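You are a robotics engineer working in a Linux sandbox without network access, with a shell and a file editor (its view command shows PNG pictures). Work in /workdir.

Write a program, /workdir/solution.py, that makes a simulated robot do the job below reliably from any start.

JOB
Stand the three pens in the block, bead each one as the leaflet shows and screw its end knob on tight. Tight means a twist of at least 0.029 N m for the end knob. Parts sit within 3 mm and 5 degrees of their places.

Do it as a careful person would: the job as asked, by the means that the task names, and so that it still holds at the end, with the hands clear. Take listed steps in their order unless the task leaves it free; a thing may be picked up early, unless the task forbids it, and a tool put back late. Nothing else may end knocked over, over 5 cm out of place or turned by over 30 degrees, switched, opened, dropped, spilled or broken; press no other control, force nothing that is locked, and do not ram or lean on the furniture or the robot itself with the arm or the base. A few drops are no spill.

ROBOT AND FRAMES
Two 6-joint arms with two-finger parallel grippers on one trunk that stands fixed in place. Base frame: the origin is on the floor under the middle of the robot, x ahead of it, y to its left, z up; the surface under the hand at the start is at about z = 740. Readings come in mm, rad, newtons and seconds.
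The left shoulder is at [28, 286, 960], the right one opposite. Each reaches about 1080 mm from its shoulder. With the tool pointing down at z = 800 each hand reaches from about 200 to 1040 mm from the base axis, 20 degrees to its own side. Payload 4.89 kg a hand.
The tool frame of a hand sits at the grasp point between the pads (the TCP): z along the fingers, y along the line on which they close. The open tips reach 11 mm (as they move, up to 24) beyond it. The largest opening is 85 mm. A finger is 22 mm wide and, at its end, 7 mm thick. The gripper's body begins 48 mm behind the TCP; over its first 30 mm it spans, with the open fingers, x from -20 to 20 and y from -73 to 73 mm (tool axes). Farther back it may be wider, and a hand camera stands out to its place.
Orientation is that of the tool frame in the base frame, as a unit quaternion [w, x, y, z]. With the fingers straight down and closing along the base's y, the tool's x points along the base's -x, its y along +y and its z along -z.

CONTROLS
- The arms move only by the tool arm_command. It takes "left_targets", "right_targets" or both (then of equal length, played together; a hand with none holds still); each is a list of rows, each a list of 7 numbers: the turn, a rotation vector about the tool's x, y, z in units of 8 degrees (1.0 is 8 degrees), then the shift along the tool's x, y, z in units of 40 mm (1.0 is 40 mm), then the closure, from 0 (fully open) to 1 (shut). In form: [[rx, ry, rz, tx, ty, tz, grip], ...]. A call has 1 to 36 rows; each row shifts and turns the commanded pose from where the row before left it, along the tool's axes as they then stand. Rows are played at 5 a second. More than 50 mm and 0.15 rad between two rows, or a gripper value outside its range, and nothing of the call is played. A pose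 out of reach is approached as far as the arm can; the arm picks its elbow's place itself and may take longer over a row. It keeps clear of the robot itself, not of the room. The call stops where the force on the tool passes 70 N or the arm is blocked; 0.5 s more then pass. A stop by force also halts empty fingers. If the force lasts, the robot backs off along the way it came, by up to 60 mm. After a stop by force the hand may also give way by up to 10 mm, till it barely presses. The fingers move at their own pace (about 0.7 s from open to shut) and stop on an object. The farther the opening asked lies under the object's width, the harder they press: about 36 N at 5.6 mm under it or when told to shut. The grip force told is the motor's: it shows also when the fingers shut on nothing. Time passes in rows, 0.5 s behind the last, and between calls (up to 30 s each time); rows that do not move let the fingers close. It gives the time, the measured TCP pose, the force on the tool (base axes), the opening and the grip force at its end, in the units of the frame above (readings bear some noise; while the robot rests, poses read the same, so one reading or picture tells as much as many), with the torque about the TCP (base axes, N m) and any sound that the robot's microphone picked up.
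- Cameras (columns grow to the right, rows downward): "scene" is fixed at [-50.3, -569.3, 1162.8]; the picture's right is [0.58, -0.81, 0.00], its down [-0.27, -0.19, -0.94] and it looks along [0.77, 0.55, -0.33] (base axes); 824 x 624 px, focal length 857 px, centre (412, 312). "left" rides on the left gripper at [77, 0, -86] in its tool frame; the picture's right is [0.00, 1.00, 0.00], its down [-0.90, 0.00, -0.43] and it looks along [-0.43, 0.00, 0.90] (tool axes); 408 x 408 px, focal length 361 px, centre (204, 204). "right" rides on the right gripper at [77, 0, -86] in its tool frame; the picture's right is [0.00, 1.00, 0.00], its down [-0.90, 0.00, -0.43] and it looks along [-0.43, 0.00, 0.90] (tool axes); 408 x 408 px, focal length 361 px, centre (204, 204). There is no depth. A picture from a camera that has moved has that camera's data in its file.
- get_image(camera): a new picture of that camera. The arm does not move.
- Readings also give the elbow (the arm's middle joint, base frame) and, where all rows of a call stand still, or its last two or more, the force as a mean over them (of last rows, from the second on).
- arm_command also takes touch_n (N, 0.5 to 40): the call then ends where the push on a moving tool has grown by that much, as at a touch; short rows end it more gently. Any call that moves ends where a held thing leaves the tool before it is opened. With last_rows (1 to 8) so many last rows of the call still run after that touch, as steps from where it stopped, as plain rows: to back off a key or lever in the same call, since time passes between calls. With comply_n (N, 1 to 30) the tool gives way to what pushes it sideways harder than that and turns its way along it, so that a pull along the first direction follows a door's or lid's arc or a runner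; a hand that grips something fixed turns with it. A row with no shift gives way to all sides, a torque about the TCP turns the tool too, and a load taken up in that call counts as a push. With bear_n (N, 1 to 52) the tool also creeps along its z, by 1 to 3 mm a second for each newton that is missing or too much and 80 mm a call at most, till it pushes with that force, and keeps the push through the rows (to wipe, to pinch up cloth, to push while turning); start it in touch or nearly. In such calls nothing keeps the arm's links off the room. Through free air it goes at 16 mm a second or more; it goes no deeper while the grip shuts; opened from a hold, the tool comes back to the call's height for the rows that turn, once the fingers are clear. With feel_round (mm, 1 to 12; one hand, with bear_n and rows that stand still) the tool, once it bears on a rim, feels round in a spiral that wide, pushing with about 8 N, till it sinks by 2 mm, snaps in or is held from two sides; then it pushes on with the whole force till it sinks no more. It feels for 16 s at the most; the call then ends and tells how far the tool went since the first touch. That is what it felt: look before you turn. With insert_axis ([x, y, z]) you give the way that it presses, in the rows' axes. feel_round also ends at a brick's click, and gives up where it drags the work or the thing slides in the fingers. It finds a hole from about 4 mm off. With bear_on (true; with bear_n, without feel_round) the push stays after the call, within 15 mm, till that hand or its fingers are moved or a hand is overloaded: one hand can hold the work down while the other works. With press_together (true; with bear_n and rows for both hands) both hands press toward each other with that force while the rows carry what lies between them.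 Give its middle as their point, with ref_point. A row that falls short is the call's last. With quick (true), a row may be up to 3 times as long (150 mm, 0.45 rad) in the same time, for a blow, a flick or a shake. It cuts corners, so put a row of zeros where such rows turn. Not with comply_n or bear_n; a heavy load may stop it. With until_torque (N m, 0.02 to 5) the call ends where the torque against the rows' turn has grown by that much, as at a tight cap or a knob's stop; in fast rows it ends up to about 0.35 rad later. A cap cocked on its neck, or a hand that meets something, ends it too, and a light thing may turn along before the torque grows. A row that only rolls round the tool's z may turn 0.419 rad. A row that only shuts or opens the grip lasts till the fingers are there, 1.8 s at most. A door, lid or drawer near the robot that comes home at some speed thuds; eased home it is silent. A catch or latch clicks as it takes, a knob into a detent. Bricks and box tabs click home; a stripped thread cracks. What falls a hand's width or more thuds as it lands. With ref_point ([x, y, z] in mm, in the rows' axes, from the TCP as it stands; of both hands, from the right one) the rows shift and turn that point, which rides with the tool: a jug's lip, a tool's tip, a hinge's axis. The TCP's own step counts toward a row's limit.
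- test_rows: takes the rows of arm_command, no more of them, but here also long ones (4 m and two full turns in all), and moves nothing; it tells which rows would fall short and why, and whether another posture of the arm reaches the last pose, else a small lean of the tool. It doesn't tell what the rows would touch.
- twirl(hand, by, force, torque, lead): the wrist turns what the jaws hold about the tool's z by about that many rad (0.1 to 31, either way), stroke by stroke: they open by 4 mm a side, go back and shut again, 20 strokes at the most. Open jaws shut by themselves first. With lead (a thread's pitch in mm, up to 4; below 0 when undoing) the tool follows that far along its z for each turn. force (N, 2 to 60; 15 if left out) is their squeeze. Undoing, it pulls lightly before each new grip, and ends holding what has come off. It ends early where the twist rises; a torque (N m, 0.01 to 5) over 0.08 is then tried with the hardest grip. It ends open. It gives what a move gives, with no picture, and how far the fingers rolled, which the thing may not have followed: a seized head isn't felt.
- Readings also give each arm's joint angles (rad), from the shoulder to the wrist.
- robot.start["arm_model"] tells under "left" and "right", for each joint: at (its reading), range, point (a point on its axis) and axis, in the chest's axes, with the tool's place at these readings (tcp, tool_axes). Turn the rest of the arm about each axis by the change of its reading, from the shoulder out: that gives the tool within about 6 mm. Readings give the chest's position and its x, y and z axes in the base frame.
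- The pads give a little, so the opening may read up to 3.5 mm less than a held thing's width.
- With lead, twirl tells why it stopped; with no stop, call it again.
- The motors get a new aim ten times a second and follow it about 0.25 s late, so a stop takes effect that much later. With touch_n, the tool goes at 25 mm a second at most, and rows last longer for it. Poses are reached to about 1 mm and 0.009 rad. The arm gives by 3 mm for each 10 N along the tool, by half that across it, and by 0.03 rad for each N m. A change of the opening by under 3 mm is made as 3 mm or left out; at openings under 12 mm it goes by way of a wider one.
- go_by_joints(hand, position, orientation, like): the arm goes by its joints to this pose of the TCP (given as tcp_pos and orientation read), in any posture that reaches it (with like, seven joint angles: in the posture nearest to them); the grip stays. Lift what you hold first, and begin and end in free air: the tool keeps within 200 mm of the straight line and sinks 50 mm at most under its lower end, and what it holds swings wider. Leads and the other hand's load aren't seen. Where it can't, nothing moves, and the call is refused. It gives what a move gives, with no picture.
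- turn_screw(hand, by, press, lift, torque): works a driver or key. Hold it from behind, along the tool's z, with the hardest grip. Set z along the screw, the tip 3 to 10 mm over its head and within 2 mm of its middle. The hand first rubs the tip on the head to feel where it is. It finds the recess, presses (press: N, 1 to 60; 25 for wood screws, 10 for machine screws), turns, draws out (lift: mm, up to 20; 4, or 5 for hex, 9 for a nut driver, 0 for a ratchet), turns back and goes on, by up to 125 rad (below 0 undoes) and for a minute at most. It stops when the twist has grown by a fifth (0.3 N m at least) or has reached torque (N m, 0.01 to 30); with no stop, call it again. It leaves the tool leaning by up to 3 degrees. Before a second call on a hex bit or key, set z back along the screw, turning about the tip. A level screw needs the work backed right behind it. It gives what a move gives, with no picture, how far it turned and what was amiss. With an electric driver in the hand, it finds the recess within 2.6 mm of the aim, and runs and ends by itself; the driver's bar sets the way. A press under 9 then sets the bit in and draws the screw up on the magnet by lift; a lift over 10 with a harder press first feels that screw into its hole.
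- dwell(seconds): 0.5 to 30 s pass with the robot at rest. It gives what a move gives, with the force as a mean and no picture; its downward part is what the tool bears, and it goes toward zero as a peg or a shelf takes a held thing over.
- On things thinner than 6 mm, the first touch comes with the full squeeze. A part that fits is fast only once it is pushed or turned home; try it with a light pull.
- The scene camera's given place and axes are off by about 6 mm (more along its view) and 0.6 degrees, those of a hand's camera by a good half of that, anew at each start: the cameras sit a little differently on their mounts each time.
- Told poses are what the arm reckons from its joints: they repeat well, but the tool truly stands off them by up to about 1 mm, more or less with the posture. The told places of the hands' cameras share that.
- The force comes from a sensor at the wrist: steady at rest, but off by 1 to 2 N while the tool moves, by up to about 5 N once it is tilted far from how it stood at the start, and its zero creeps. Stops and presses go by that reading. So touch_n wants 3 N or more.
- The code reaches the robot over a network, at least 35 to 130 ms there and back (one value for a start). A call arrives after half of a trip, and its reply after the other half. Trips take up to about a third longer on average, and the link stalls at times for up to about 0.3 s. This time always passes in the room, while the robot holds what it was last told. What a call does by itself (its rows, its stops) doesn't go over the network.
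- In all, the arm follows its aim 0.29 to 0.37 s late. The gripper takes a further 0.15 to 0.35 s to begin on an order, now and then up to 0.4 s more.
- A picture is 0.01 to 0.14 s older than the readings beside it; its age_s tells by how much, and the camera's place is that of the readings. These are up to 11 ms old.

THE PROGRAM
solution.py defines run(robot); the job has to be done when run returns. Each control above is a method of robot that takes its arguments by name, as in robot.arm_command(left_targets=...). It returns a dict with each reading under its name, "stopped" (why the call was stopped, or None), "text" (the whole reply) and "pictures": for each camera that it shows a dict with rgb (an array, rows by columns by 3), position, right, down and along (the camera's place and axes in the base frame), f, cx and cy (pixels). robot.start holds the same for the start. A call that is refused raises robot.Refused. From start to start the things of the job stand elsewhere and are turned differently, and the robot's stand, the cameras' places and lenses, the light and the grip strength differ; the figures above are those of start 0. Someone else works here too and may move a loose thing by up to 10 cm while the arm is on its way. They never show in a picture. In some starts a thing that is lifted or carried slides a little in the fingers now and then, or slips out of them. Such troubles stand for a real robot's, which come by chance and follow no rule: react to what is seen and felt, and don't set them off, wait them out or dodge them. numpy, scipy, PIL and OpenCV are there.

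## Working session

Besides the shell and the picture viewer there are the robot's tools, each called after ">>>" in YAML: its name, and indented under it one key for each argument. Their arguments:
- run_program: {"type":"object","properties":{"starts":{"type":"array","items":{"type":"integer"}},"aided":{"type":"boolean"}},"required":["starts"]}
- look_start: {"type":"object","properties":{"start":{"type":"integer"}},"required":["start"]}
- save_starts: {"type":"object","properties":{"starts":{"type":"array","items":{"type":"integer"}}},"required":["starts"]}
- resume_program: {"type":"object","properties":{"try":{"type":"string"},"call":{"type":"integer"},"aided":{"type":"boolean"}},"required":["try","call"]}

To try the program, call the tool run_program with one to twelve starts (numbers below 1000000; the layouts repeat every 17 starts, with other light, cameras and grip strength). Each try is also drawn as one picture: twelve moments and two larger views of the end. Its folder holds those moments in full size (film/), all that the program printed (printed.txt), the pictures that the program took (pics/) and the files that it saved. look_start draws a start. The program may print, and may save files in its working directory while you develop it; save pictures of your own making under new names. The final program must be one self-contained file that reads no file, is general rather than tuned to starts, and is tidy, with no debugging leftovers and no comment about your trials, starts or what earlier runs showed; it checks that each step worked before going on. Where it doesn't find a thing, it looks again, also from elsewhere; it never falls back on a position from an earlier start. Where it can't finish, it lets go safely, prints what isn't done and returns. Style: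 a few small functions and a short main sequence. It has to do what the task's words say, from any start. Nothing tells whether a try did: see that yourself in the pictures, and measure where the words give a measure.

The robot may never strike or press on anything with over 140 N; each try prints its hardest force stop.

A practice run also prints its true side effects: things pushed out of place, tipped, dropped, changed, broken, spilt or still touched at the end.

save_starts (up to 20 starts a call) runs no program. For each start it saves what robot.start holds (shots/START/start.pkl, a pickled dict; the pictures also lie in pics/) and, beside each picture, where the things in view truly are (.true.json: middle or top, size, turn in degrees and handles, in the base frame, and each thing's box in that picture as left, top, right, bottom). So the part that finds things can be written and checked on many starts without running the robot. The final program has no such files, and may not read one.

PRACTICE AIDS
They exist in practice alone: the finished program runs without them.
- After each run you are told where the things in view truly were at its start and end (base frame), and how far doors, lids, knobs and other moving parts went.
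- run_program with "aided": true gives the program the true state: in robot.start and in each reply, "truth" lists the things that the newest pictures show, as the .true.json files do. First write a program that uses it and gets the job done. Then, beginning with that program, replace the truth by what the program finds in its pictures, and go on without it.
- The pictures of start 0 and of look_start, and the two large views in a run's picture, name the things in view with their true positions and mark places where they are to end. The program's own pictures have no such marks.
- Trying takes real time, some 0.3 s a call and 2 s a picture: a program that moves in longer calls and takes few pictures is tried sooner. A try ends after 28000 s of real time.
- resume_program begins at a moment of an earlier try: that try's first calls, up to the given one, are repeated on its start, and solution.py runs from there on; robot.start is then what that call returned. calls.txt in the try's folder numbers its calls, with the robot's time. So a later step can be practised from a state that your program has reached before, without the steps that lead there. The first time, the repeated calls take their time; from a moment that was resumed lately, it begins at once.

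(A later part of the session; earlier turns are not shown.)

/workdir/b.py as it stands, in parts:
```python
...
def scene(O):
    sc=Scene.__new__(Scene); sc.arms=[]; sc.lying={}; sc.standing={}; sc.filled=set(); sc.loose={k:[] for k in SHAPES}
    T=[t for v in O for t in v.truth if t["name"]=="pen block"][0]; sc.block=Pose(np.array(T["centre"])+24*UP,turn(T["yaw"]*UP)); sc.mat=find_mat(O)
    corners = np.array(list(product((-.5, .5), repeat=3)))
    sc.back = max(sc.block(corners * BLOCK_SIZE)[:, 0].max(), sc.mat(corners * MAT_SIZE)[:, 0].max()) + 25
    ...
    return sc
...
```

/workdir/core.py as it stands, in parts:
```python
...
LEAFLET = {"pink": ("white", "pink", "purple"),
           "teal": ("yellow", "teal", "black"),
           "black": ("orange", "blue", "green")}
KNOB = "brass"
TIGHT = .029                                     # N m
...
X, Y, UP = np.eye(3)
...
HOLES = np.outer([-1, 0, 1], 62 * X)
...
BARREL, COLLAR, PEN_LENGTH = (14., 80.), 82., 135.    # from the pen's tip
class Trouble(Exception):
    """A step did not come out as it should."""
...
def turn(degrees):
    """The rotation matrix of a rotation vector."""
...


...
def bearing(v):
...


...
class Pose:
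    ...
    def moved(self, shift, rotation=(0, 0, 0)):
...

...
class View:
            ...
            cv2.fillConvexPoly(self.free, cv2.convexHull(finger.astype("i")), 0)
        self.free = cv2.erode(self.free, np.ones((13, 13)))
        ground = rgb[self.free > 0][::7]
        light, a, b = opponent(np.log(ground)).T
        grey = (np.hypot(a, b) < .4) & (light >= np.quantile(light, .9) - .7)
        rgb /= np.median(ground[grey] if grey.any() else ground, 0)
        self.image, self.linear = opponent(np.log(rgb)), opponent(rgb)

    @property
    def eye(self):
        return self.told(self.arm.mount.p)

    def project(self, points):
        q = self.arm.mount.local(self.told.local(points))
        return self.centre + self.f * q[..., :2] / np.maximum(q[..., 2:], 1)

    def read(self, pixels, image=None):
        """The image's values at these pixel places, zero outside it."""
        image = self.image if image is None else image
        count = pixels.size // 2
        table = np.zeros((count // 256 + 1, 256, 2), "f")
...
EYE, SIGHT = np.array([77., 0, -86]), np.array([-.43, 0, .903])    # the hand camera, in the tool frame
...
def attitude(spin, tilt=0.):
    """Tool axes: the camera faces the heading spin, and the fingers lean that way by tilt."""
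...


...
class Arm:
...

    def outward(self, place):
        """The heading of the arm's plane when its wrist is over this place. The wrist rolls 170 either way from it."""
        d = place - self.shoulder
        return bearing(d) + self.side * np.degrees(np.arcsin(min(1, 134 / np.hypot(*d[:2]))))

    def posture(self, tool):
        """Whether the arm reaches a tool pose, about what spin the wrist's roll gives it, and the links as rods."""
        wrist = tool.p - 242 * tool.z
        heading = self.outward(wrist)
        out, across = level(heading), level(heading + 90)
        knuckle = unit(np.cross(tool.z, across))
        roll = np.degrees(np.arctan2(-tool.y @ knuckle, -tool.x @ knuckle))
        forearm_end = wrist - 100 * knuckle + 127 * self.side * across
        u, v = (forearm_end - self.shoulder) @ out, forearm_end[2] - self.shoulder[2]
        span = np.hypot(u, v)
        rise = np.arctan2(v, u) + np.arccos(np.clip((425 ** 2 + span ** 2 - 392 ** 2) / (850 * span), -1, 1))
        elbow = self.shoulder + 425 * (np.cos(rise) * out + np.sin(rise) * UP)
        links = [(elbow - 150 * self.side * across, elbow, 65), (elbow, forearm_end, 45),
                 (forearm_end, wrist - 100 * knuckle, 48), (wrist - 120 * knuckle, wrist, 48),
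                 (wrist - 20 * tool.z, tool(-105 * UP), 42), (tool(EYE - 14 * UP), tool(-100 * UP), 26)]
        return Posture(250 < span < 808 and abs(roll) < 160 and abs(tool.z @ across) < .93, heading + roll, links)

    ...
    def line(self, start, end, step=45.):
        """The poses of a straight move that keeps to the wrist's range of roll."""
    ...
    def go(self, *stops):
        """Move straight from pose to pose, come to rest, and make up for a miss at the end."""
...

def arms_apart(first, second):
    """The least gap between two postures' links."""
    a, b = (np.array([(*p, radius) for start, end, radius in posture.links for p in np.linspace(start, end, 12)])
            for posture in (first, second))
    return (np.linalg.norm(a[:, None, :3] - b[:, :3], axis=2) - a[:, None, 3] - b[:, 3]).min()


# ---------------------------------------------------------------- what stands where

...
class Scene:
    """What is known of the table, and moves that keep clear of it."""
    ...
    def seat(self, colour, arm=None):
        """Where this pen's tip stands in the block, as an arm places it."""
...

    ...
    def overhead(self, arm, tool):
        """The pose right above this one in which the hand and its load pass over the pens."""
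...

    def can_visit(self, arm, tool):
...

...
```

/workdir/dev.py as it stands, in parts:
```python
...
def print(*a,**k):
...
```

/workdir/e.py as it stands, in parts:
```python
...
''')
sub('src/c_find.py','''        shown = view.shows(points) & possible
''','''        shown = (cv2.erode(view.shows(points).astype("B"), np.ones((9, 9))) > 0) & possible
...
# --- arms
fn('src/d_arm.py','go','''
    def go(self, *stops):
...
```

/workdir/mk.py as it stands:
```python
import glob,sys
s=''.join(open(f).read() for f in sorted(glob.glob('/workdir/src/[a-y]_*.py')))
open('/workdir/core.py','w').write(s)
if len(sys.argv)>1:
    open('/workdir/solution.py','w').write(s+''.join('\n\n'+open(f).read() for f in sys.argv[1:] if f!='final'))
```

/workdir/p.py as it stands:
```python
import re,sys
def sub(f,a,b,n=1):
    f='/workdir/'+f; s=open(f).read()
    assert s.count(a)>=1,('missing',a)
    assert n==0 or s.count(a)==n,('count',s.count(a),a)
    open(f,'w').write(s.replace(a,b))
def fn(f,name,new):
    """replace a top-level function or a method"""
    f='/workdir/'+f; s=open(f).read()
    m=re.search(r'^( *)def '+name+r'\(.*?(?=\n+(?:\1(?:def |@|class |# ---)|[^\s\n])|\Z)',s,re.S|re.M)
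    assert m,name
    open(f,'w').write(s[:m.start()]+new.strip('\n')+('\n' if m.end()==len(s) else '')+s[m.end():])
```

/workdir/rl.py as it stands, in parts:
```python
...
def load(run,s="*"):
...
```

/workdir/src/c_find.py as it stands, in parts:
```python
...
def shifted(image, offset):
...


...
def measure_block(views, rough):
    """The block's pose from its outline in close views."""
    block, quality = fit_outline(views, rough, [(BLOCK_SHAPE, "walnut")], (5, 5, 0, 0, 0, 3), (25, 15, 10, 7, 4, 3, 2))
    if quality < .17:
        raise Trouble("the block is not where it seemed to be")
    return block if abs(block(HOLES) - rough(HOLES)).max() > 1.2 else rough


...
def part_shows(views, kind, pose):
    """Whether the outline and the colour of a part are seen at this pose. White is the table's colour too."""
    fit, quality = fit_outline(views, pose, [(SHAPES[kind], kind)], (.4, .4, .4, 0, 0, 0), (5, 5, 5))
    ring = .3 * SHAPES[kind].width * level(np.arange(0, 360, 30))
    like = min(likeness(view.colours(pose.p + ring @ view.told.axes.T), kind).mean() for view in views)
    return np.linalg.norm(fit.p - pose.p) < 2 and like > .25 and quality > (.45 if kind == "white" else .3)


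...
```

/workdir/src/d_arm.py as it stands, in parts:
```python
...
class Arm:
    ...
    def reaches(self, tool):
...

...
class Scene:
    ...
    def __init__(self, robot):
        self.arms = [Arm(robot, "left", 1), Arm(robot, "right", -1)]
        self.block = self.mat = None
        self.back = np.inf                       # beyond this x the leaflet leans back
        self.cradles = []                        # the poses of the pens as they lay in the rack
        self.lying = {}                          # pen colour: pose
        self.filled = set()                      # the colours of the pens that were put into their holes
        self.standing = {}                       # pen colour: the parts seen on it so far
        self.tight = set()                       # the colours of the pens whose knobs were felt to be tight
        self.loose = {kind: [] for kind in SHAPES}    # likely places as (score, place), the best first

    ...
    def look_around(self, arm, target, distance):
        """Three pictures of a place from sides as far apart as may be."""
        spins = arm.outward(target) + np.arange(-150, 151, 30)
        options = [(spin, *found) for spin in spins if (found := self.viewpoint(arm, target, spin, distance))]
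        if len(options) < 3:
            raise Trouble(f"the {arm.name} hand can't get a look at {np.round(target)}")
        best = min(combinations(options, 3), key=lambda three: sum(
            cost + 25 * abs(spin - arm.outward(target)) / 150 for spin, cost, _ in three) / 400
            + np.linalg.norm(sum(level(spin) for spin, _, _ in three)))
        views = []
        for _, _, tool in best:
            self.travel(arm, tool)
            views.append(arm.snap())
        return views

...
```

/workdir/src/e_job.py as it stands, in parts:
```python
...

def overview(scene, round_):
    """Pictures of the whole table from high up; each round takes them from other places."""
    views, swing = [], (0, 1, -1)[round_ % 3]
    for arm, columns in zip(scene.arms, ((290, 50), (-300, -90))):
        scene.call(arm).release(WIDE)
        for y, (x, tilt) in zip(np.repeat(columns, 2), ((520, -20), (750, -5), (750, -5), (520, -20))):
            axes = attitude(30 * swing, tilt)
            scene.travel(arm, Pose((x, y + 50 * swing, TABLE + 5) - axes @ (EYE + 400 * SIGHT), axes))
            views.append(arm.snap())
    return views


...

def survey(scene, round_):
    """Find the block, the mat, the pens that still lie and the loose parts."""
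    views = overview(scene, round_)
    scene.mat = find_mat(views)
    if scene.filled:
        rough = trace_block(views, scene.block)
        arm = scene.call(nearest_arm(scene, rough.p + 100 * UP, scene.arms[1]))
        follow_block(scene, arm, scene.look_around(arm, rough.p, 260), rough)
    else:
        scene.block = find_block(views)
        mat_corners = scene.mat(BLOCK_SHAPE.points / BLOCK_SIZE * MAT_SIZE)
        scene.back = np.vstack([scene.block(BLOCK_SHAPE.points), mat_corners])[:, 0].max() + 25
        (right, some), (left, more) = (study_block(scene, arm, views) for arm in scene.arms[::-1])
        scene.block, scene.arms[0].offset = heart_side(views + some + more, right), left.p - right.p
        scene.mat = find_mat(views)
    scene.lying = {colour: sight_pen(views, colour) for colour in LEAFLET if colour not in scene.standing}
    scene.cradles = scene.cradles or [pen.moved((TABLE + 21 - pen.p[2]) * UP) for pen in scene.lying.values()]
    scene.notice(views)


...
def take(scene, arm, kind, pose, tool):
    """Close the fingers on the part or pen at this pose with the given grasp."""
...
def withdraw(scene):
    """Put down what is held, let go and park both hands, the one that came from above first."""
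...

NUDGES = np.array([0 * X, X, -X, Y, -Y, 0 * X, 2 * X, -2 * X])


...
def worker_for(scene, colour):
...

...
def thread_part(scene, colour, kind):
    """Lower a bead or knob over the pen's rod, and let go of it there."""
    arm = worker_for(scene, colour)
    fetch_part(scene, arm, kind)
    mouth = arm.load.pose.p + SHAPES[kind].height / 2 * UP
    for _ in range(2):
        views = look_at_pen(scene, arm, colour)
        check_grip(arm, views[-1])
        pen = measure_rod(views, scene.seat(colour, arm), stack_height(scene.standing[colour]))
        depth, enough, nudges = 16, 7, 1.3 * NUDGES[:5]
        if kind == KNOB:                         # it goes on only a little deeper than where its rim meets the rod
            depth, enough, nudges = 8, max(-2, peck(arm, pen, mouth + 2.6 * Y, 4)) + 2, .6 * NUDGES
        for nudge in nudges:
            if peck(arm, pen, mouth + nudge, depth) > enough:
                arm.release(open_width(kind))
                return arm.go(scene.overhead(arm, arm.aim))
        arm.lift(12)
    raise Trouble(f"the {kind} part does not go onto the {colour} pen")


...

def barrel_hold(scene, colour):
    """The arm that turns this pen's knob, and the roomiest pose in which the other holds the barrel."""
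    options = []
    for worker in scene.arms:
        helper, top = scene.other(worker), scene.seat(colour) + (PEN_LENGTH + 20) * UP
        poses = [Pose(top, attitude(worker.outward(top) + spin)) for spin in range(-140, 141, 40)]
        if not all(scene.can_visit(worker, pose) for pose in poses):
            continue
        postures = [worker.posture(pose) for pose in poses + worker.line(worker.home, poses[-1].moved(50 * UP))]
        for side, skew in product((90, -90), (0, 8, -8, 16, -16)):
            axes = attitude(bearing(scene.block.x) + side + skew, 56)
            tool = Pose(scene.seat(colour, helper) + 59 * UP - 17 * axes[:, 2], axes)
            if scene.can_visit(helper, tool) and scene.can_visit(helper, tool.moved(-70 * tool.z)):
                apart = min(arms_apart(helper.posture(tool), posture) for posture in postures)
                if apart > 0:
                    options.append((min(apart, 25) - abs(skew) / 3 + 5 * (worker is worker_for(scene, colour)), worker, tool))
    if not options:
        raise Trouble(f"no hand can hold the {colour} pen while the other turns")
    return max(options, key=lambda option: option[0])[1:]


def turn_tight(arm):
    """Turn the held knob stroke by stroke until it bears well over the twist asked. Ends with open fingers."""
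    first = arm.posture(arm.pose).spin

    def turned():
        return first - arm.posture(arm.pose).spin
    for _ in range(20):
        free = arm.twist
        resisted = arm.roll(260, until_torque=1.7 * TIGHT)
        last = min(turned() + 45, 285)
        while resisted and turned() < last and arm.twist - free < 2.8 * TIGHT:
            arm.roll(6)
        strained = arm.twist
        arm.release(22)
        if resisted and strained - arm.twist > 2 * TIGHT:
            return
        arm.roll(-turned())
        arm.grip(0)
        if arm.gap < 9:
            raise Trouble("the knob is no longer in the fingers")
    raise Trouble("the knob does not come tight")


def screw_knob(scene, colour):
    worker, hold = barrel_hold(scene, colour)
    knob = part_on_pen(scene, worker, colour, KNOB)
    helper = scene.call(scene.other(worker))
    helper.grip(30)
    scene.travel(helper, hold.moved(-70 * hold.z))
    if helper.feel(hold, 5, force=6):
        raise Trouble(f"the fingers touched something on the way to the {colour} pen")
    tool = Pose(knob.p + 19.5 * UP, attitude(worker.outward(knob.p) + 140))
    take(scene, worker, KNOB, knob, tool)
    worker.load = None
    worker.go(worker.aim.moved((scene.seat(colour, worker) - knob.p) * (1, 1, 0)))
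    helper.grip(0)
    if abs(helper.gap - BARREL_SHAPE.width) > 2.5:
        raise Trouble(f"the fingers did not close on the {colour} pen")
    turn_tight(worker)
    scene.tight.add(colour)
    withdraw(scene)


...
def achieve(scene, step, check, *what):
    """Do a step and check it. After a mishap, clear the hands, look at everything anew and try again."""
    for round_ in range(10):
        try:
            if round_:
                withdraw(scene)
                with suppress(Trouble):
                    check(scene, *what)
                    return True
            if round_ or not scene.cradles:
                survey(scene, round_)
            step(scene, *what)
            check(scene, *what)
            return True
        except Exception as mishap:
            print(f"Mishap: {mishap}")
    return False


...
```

```bash
cd /workdir && cat > e1.py <<'E'
from p import *
sub('src/d_arm.py','''(wrist - 20 * tool.z, tool(-105 * UP), 42), (tool(EYE - 14 * UP), tool(-100 * UP), 26)]''',
'''(wrist - 20 * tool.z, tool(-105 * UP), 42), (tool(EYE - 14 * UP), tool(-100 * UP), 26),
                 (tool(-100 * UP), tool(10 * UP), 40)]''')
fn('src/d_arm.py','arms_apart','''
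def arms_apart(first, second):
    """The least gap between two postures' links; the grippers, which come last, may meet."""
    a, b = (np.array([(*p, radius) for start, end, radius in posture.links for p in np.linspace(start, end, 12)])
            for posture in (first, second))
    gaps = np.linalg.norm(a[:, None, :3] - b[:, :3], axis=2) - a[:, None, 3] - b[:, 3]
    return min(gaps[:-12].min(), gaps[:, :-12].min())
''')
fn('src/d_arm.py','park','''
    def passage(self, arm, tool, other):
        """The stops of the best way from an arm's home to above a pose, past the other arm's posture, and its gap."""
        ways = []
        for rise, swing in product((0, 80, 160), (0, 150, 300)):
            above = self.overhead(arm, tool).moved(rise * UP)
            stops = [arm.home, above.moved(swing * arm.side * Y), above, self.overhead(arm, tool)]
            postures = [arm.posture(q) for a, b in zip(stops, stops[1:]) for q in arm.line(a, b)]
            gap = min(arms_apart(posture, other) if posture.reachable else -99 for posture in postures)
            ways.append((stops, gap))
            if gap > 50:
                break
        return max(ways, key=lambda way: way[1])

    def park(self, arm):
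        other = self.other(arm)
        if arm.away and other.away:
            arm.go(*self.passage(arm, arm.aim, other.posture(other.aim))[0][::-1])
        elif arm.away:
            arm.go(self.overhead(arm, arm.aim), arm.home)
''')
sub('src/d_arm.py','''    def outward(self, place):''','''    @property
    def away(self):
        return np.linalg.norm(self.aim.p - self.home.p) > 10

    def outward(self, place):''')
E
python e1.py; python mk.py; cat > t7.py <<'E'
from core import *
import pickle,re,glob,time,sys
class R: start={f'{h}_{k}':v for h in('left','right') for k,v in dict(orientation=[0,0,1,0],tcp_pos=[500,0,1000],finger_gap=85,ft_torque=[0,0,0]).items()}
B=pickle.load(open('layouts.pkl','rb'))
def mk(s):
    sc=Scene(R); b=B[s]; sc.block=Pose(*b[:2]); sc.mat=Pose(*b[2:4]); sc.back=b[4]; sc.cradles=[Pose(*q) for q in b[5]]; sc.filled=set(LEAFLET); return sc
if __name__=='__main__':
  for s in range(17):
    sc=mk(s)
    for colour in LEAFLET:
        out=[]
        for worker in sc.arms:
            helper, top = sc.other(worker), sc.seat(colour) + (PEN_LENGTH + 20) * UP
            poses = [Pose(top, attitude(worker.outward(top) + spin)) for spin in range(-140, 141, 40)]
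            if not all(sc.can_visit(worker, pose) for pose in poses): continue
            for side in (90,-90):
                axes = attitude(bearing(sc.block.x) + side, 56)
                tool = Pose(sc.seat(colour, helper) + 59 * UP - 17 * axes[:, 2], axes)
                if sc.can_visit(helper, tool) and sc.can_visit(helper, tool.moved(-70 * tool.z)):
                    hp=helper.posture(tool)
                    apart = min(arms_apart(hp, worker.posture(q)) for q in poses)
                    st,g=sc.passage(worker,poses[-1],hp)
                    out.append(f"{worker.name[0]}{bearing(tool.z):.0f}: {apart:.0f} {g:.0f} {np.round(st[1].p-st[3].p)[1:]}")
        print(s,colour,*out,sep=' | ')
E
time python t7.py
```

```text
0 | pink | l76: 21 27 [0. 0.] | r-104: 21 27 [0. 0.]
0 | teal | l76: 21 27 [0. 0.] | r-104: 21 27 [0. 0.]
0 | black | l76: 21 27 [0. 0.] | r-104: 21 27 [0. 0.] | r76: -52 -26 [-150.  160.]
1 | pink | l98: 21 27 [0. 0.] | r-82: 21 27 [0. 0.]
1 | teal | l98: 21 27 [0. 0.] | r-82: 21 27 [0. 0.]
1 | black | l98: 21 27 [0. 0.]
2 | pink | l130: 21 27 [0. 0.] | l-50: -44 9 [150.  80.]
2 | teal | l130: 21 27 [0. 0.] | l-50: -40 12 [150.  80.] | r-50: 21 27 [0. 0.]
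2 | black | l130: 21 27 [0. 0.] | l-50: -36 15 [150.  80.] | r-50: 21 27 [0. 0.]
3 | pink | l6: 21 27 [150.   0.]
3 | teal | l6: 21 27 [150.   0.]
3 | black | l6: 21 27 [150.   0.]
4 | pink | l8: 21 27 [150.   0.] | r8: 21 27 [-150.    0.]
4 | teal | l8: 21 27 [150.   0.] | r8: 21 27 [-150.    0.]
4 | black | l8: 21 27 [150.   0.] | r8: 21 27 [-150.    0.]
5 | pink | l-38: 21 27 [300.  80.]
5 | teal | l-38: 21 27 [150.  80.] | r-38: 21 27 [0. 0.]
5 | black | l-38: 21 27 [150.  80.] | r-38: 21 27 [0. 0.]
6 | pink | l32: 21 27 [0. 0.] | r32: 21 27 [ 0. 80.] | r-148: 21 27 [0. 0.]
6 | teal | l32: 21 27 [0. 0.] | r32: 21 27 [ 0. 80.] | r-148: 21 27 [0. 0.]
6 | black | l32: 21 27 [0. 0.] | r32: 21 27 [-150.   80.]
7 | pink | l60: 21 27 [0. 0.] | r60: -7 -44 [-150.    0.]
7 | teal | l60: 21 27 [0. 0.] | r-120: 21 27 [0. 0.] | r60: -9 -17 [-150.   80.]
7 | black | l60: 21 27 [0. 0.] | r-120: 21 27 [0. 0.] | r60: -10 27 [-150.  160.]
8 | pink | l75: 21 27 [0. 0.] | r75: -58 -32 [-150.  160.] | r-105: 21 27 [0. 0.]
8 | teal | l75: 21 27 [0. 0.] | r-105: 21 27 [0. 0.]
8 | black | l75: 21 27 [0. 0.] | r-105: 21 27 [0. 0.]
9 | pink | l90: 21 27 [0. 0.] | r-90: 21 27 [0. 0.]
9 | teal | l90: 21 27 [0. 0.] | r-90: 21 27 [0. 0.]
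9 | black | l-90: -52 -47 [150. 160.] | l90: 21 27 [0. 0.] | r-90: 21 27 [0. 0.]
10 | pink | l127: 21 25 [0. 0.] | l-53: -4 27 [150.  80.] | r-53: 21 27 [0. 0.]
10 | teal | l127: 21 27 [0. 0.] | l-53: -5 27 [300.  80.] | r-53: 21 27 [0. 0.]
10 | black | l127: 21 27 [0. 0.] | l-53: -6 27 [300.  80.] | r-53: 21 27 [0. 0.]
11 | pink | l125: 21 27 [0. 0.] | l-55: 7 27 [300.  80.] | r-55: 21 27 [0. 0.]
11 | teal | l125: 21 27 [0. 0.] | l-55: 6 27 [300.  80.] | r-55: 21 27 [0. 0.]
11 | black | l-55: 6 27 [300.  80.] | r-55: 21 27 [0. 0.]
12 | pink | l59: 21 27 [0. 0.] | r59: -32 19 [  0. 160.] | r-121: 21 27 [0. 0.]
12 | teal | l59: 21 27 [0. 0.] | r59: -28 21 [  0. 160.] | r-121: 21 27 [0. 0.]
12 | black | l59: 21 27 [0. 0.] | r59: -24 23 [-150.  160.] | r-121: 21 27 [0. 0.]
13 | pink | l108: 21 27 [0. 0.] | r-72: 21 27 [0. 0.]
13 | teal | l108: 21 27 [0. 0.] | r-72: 21 27 [0. 0.]
13 | black | l-72: -55 -31 [150. 160.] | l108: 21 27 [0. 0.] | r-72: 21 27 [0. 0.]
14 | pink | l89: 21 27 [0. 0.] | r-91: 21 27 [0. 0.] | r89: -55 -77 [0. 0.]
14 | teal | l89: 21 27 [0. 0.] | r-91: 21 27 [0. 0.] | r89: -52 -66 [-150.   80.]
14 | black | l89: 21 27 [0. 0.] | r-91: 21 27 [0. 0.] | r89: -54 -29 [-150.  160.]
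15 | pink | l-23: 21 27 [150.  80.] | r-23: 21 27 [0. 0.]
15 | teal | l-23: 21 27 [ 0. 80.] | r-23: 21 27 [0. 0.]
15 | black | l-23: 21 27 [ 0. 80.] | r-23: 21 27 [0. 0.]
16 | pink | l115: 21 27 [0. 0.] | r-65: 21 27 [0. 0.]
16 | teal | l-65: -26 14 [300.  80.] | l115: 21 27 [0. 0.] | r-65: 21 27 [0. 0.]
16 | black | l-65: -30 18 [  0. 160.] | l115: 21 27 [0. 0.] | r-65: 21 27 [0. 0.]
real	0m18.182s
user	0m18.275s
sys	0m0.060s
```

```bash
cd /workdir && cat > e2.py <<'E'
from p import *
fn('src/d_arm.py','passage','''
    def passage(self, arm, tool, other):
        """The stops on an arm's way from home to above a pose, past the other arm's posture, and the least gap."""
        ways = []
        for rise, swing in product((40, 110, 180), (0, 150, 300)):
            above = self.overhead(arm, tool).moved(rise * UP)
            stops = [arm.home, above.moved(swing * arm.side * Y), above]
            postures = [arm.posture(q) for a, b in zip(stops, stops[1:]) for q in arm.line(a, b)]
            ways.append((stops, min(arms_apart(q, other) if q.reachable else -99 for q in postures)))
            if ways[-1][1] > 45:
                break
        return max(ways, key=lambda way: way[1])
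''')
fn('src/e_job.py','barrel_hold','''
def barrel_hold(scene, colour):
    """The arm that turns this pen's knob, and the roomiest pose in which the other holds the barrel."""
    options, top = [], scene.seat(colour) + (PEN_LENGTH + 20) * UP
    for worker, side, skew in product(scene.arms, (90, -90), (0, 8, -8, 16, -16)):
        helper, axes = scene.other(worker), attitude(bearing(scene.block.x) + side + skew, 56)
        hold = Pose(scene.seat(colour, helper) + 59 * UP - 17 * axes[:, 2], axes)
        stroke = [Pose(top, attitude(worker.outward(top) + spin)) for spin in range(-140, 141, 40)]
        if (all(scene.can_visit(worker, tool) for tool in stroke)
                and scene.can_visit(helper, hold) and scene.can_visit(helper, hold.moved(-70 * hold.z))):
            holding = helper.posture(hold)
            gap = min(20, *(arms_apart(worker.posture(tool), holding) for tool in stroke))
            if gap > 0:
                gap = min(gap, scene.passage(worker, stroke[-1], holding)[1] - 25)
                options.append((gap - abs(skew) / 3 + 5 * (worker is worker_for(scene, colour)), worker, hold))
    if not options:
        raise Trouble(f"no hand can hold the {colour} pen while the other turns")
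    return max(options, key=lambda option: option[0])[1:]
''')
sub('src/e_job.py','''    take(scene, worker, KNOB, knob, tool)
''','''    worker.go(*scene.passage(worker, tool, helper.posture(hold))[0][1:])
    take(scene, worker, KNOB, knob, tool)
''')
E
python e2.py; python mk.py; cat > t8.py <<'E'
from t7 import *
rng=np.random.default_rng(int(sys.argv[1]))
def rep(sc,tag,all=False):
    for colour in LEAFLET:
        try: w,h=barrel_hold(sc,colour)
        except Trouble: print(tag,colour,'NONE',np.round(sc.seat(colour))); continue
        H=sc.other(w); top=sc.seat(colour)+155*UP
        st=[Pose(top, attitude(w.outward(top) + spin)) for spin in range(-140, 141, 40)]
        ap=min(arms_apart(w.posture(q),H.posture(h)) for q in st); s,g=sc.passage(w,st[-1],H.posture(h))
        back=h.moved(-70*h.z); gh=min(arms_apart(H.posture(q),w.posture(w.home)) for q in H.line(H.home,sc.overhead(H,back))+[back,h])
        rh=min(H.reaches(q) for q in H.line(H.home,sc.overhead(H,back)))
        skew=(bearing(h.z)-bearing(sc.block.x))%180-90
        if all or min(ap+25,g,gh)<40 or not rh or abs(skew)>1: print(tag,colour,w.name,round(bearing(h.z)),'skew',round(skew),'ap',round(ap),'g',round(g),np.round(s[1].p-top)[1:],'helper',round(gh),rh)
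if sys.argv[1]=='0':
    for s in range(17): rep(mk(s),s)
for k in range(60):
    sc=mk(0); sc.block=Pose((rng.uniform(540,845),rng.uniform(-90,170),787),turn(rng.uniform(0,360)*UP))
    rep(sc,f'{np.round(sc.block.p[:2])} {bearing(sc.block.x):.0f}')
E
time (python t8.py 0 > /tmp/a0 & python t8.py 1 > /tmp/a1; wait); cat /tmp/a0 /tmp/a1
```

```text
1 black left 98 skew 0 ap 21 g -99 [ 0. 62.] helper 189 True
2 teal right -50 skew 0 ap 21 g 47 [ 0. 62.] helper 165 False
[578.  84.] -127 teal right -37 skew 0 ap 21 g 47 [ 0. 62.] helper 162 False
[578.  84.] -127 black right -37 skew 0 ap 21 g 47 [ 0. 62.] helper 159 False
[839.  88.] -126 pink left -20 skew 16 ap 21 g 42 [300.  62.] helper 175 True
[760.  47.] 112 black right 14 skew -8 ap 21 g 45 [-150.   62.] helper 171 True
[721.  -2.] 141 pink right 43 skew -8 ap 21 g 74 [-150.  202.] helper 175 True
[812. -31.] -136 pink NONE [856.  12. 747.]
[566. 126.] -77 pink right 13 skew 0 ap 21 g 45 [-150.   62.] helper 156 False
[783. -30.] 19 black right -71 skew 0 ap 21 g -99 [ 0. 62.] helper 186 True
[823. 162.] 5 black left 87 skew -8 ap 21 g 47 [ 0. 62.] helper 188 True
[811. -31.] 45 black NONE [855.  12. 747.]
[833.   6.] -161 pink NONE [891.  26. 747.]
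[828. -57.] -49 teal right 33 skew -8 ap 21 g 61 [-150.  132.] helper 175 True
[828. -57.] -49 black right 25 skew -16 ap 21 g 39 [-150.   62.] helper 175 True
[809.  43.] 124 pink right 34 skew 0 ap 21 g -99 [ 0. 62.] helper 177 True
[843.  -8.] 66 teal right -24 skew 0 ap 21 g -99 [ 0. 62.] helper 176 True
[843.  -8.] 66 black left -24 skew 0 ap 21 g -99 [ 0. 62.] helper 176 True
[808. 121.] -120 pink left -22 skew 8 ap 21 g 77 [150. 132.] helper 173 True
[696. 157.] 52 black left -30 skew 8 ap 21 g 53 [150. 132.] helper 142 True
[829.  -9.] 152 pink NONE [884. -38. 747.]
[829.  -9.] 152 teal right -110 skew 8 ap 21 g 47 [ 0. 62.] helper 189 True
[792.  16.] -162 pink left 100 skew -8 ap 21 g -99 [ 0. 62.] helper 189 True
[548. 106.] -166 black right -84 skew -8 ap 21 g 47 [ 0. 62.] helper 171 True
[833.  98.] -165 pink left 89 skew -16 ap 21 g -99 [ 0. 62.] helper 189 True
[585. 123.] -114 pink right -16 skew 8 ap 21 g 47 [ 0. 62.] helper 161 False
[585. 123.] -114 teal right -24 skew 0 ap 21 g 47 [ 0. 62.] helper 160 False
[585. 123.] -114 black right -24 skew 0 ap 21 g 47 [ 0. 62.] helper 158 False
[598. -69.] -52 black right 30 skew -8 ap 21 g 87 [-150.  132.] helper 127 True
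[834. -51.] 174 pink NONE [896. -58. 747.]
[813.  20.] -148 pink left -42 skew 16 ap 21 g -99 [ 0. 62.] helper 179 True
[792. 140.] -122 pink left -16 skew 16 ap 21 g 91 [150. 132.] helper 172 True
[615. 110.] 76 black right -14 skew 0 ap 21 g 47 [ 0. 62.] helper 162 False
[751. -44.] 143 pink right 45 skew -8 ap 21 g 63 [-150.  202.] helper 176 True
[751. -44.] 143 teal right -119 skew 8 ap 21 g 47 [ 0. 62.] helper 187 True
[750.  40.] 28 black left 110 skew -8 ap 21 g 47 [ 0. 62.] helper 188 True
[797.  11.] -9 black NONE [858.   2. 747.]
[601. 167.] -87 pink right 3 skew 0 ap 21 g 47 [-150.   62.] helper 159 False
[601. 167.] -87 teal right 3 skew 0 ap 21 g 47 [-150.   62.] helper 159 False
real	1m33.026s
user	2m46.505s
sys	0m0.092s
```

```bash
cd /workdir && cat > e3.py <<'E'
from p import *
sub('src/d_arm.py','product((40, 110, 180), (0, 150, 300))','product((40, 110, 180, 0), (0, 150, 300))')
sub('src/e_job.py','holding)[1] - 25)','holding)[1] - 20)')
# block quality
sub('src/c_find.py','''    if quality < .17:
        raise Trouble("the block is not where it seemed to be")
    return block if abs(block(HOLES) - rough(HOLES)).max() > 1.2 else rough''','''    return block if quality > .2 and abs(block(HOLES) - rough(HOLES)).max() > 1.2 else rough''')
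sub('src/c_find.py','''    """The block's pose from its outline in close views."""''','''    """The block's pose from its outline in close views, where these show clearly that it has shifted."""''')
sub('src/c_find.py','(.45 if kind == "white" else .3)','(.42 if kind == "white" else .3)')
# swing
sub('src/d_arm.py','spins = arm.outward(target) + np.arange(-150, 151, 30)','spins = arm.outward(target) + np.arange(-150 + 10 * (self.mishaps % 3), 151, 30)')
sub('src/d_arm.py','''        self.block = self.mat = None
''','''        self.block = self.mat = None
        self.mishaps = 0                         # after each one the pictures are taken from other places
''')
sub('src/e_job.py','''def overview(scene, round_):
    """Pictures of the whole table from high up; each round takes them from other places."""
    views, swing = [], (0, 1, -1)[round_ % 3]''','''def overview(scene):
    """Pictures of the whole table from high up."""
    views, swing = [], (0, 1, -1)[scene.mishaps % 3]''')
sub('src/e_job.py','def survey(scene, round_):','def survey(scene):')
sub('src/e_job.py','overview(scene, round_)','overview(scene)')
sub('src/e_job.py','survey(scene, round_)','survey(scene)')
sub('src/e_job.py','''            print(f"Mishap: {mishap}")
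''','''            scene.mishaps += 1
            print(f"Mishap: {mishap}")
''')
sub('src/e_job.py','''NUDGES = np.array([0 * X, X, -X, Y, -Y, 0 * X, 2 * X, -2 * X])
''','''NUDGES = np.array([0 * X, X, -X, Y, -Y, 0 * X, 2 * X, -2 * X, X + Y, -X - Y, X - Y, Y - X])
''')
sub('src/e_job.py','depth, enough, nudges = 16, 7,','depth, enough, nudges = 16, 10,')
sub('src/e_job.py','2.8 * TIGHT','3 * TIGHT')
sub('src/e_job.py','''    with suppress(Trouble):
        withdraw(scene)''','''    with suppress(Trouble, robot.Refused):
        withdraw(scene)''')
E
python e3.py; python mk.py dev.py; python t8.py 0 | head -3; grep -h "peck" runs/021_start*/log.txt | awk '{print int($3)}' | sort -n | uniq -c
```

```text
1 black left 98 skew 0 ap 21 g 27 [ 0. 22.] helper 189 True
2 teal right -50 skew 0 ap 21 g 47 [ 0. 62.] helper 165 False
[578.  84.] -127 teal right -37 skew 0 ap 21 g 47 [ 0. 62.] helper 162 False
      6 -1
     52 0
      1 1
      2 2
     18 3
      1 4
      1 5
      3 6
      2 14
     42 15
     28 16
```

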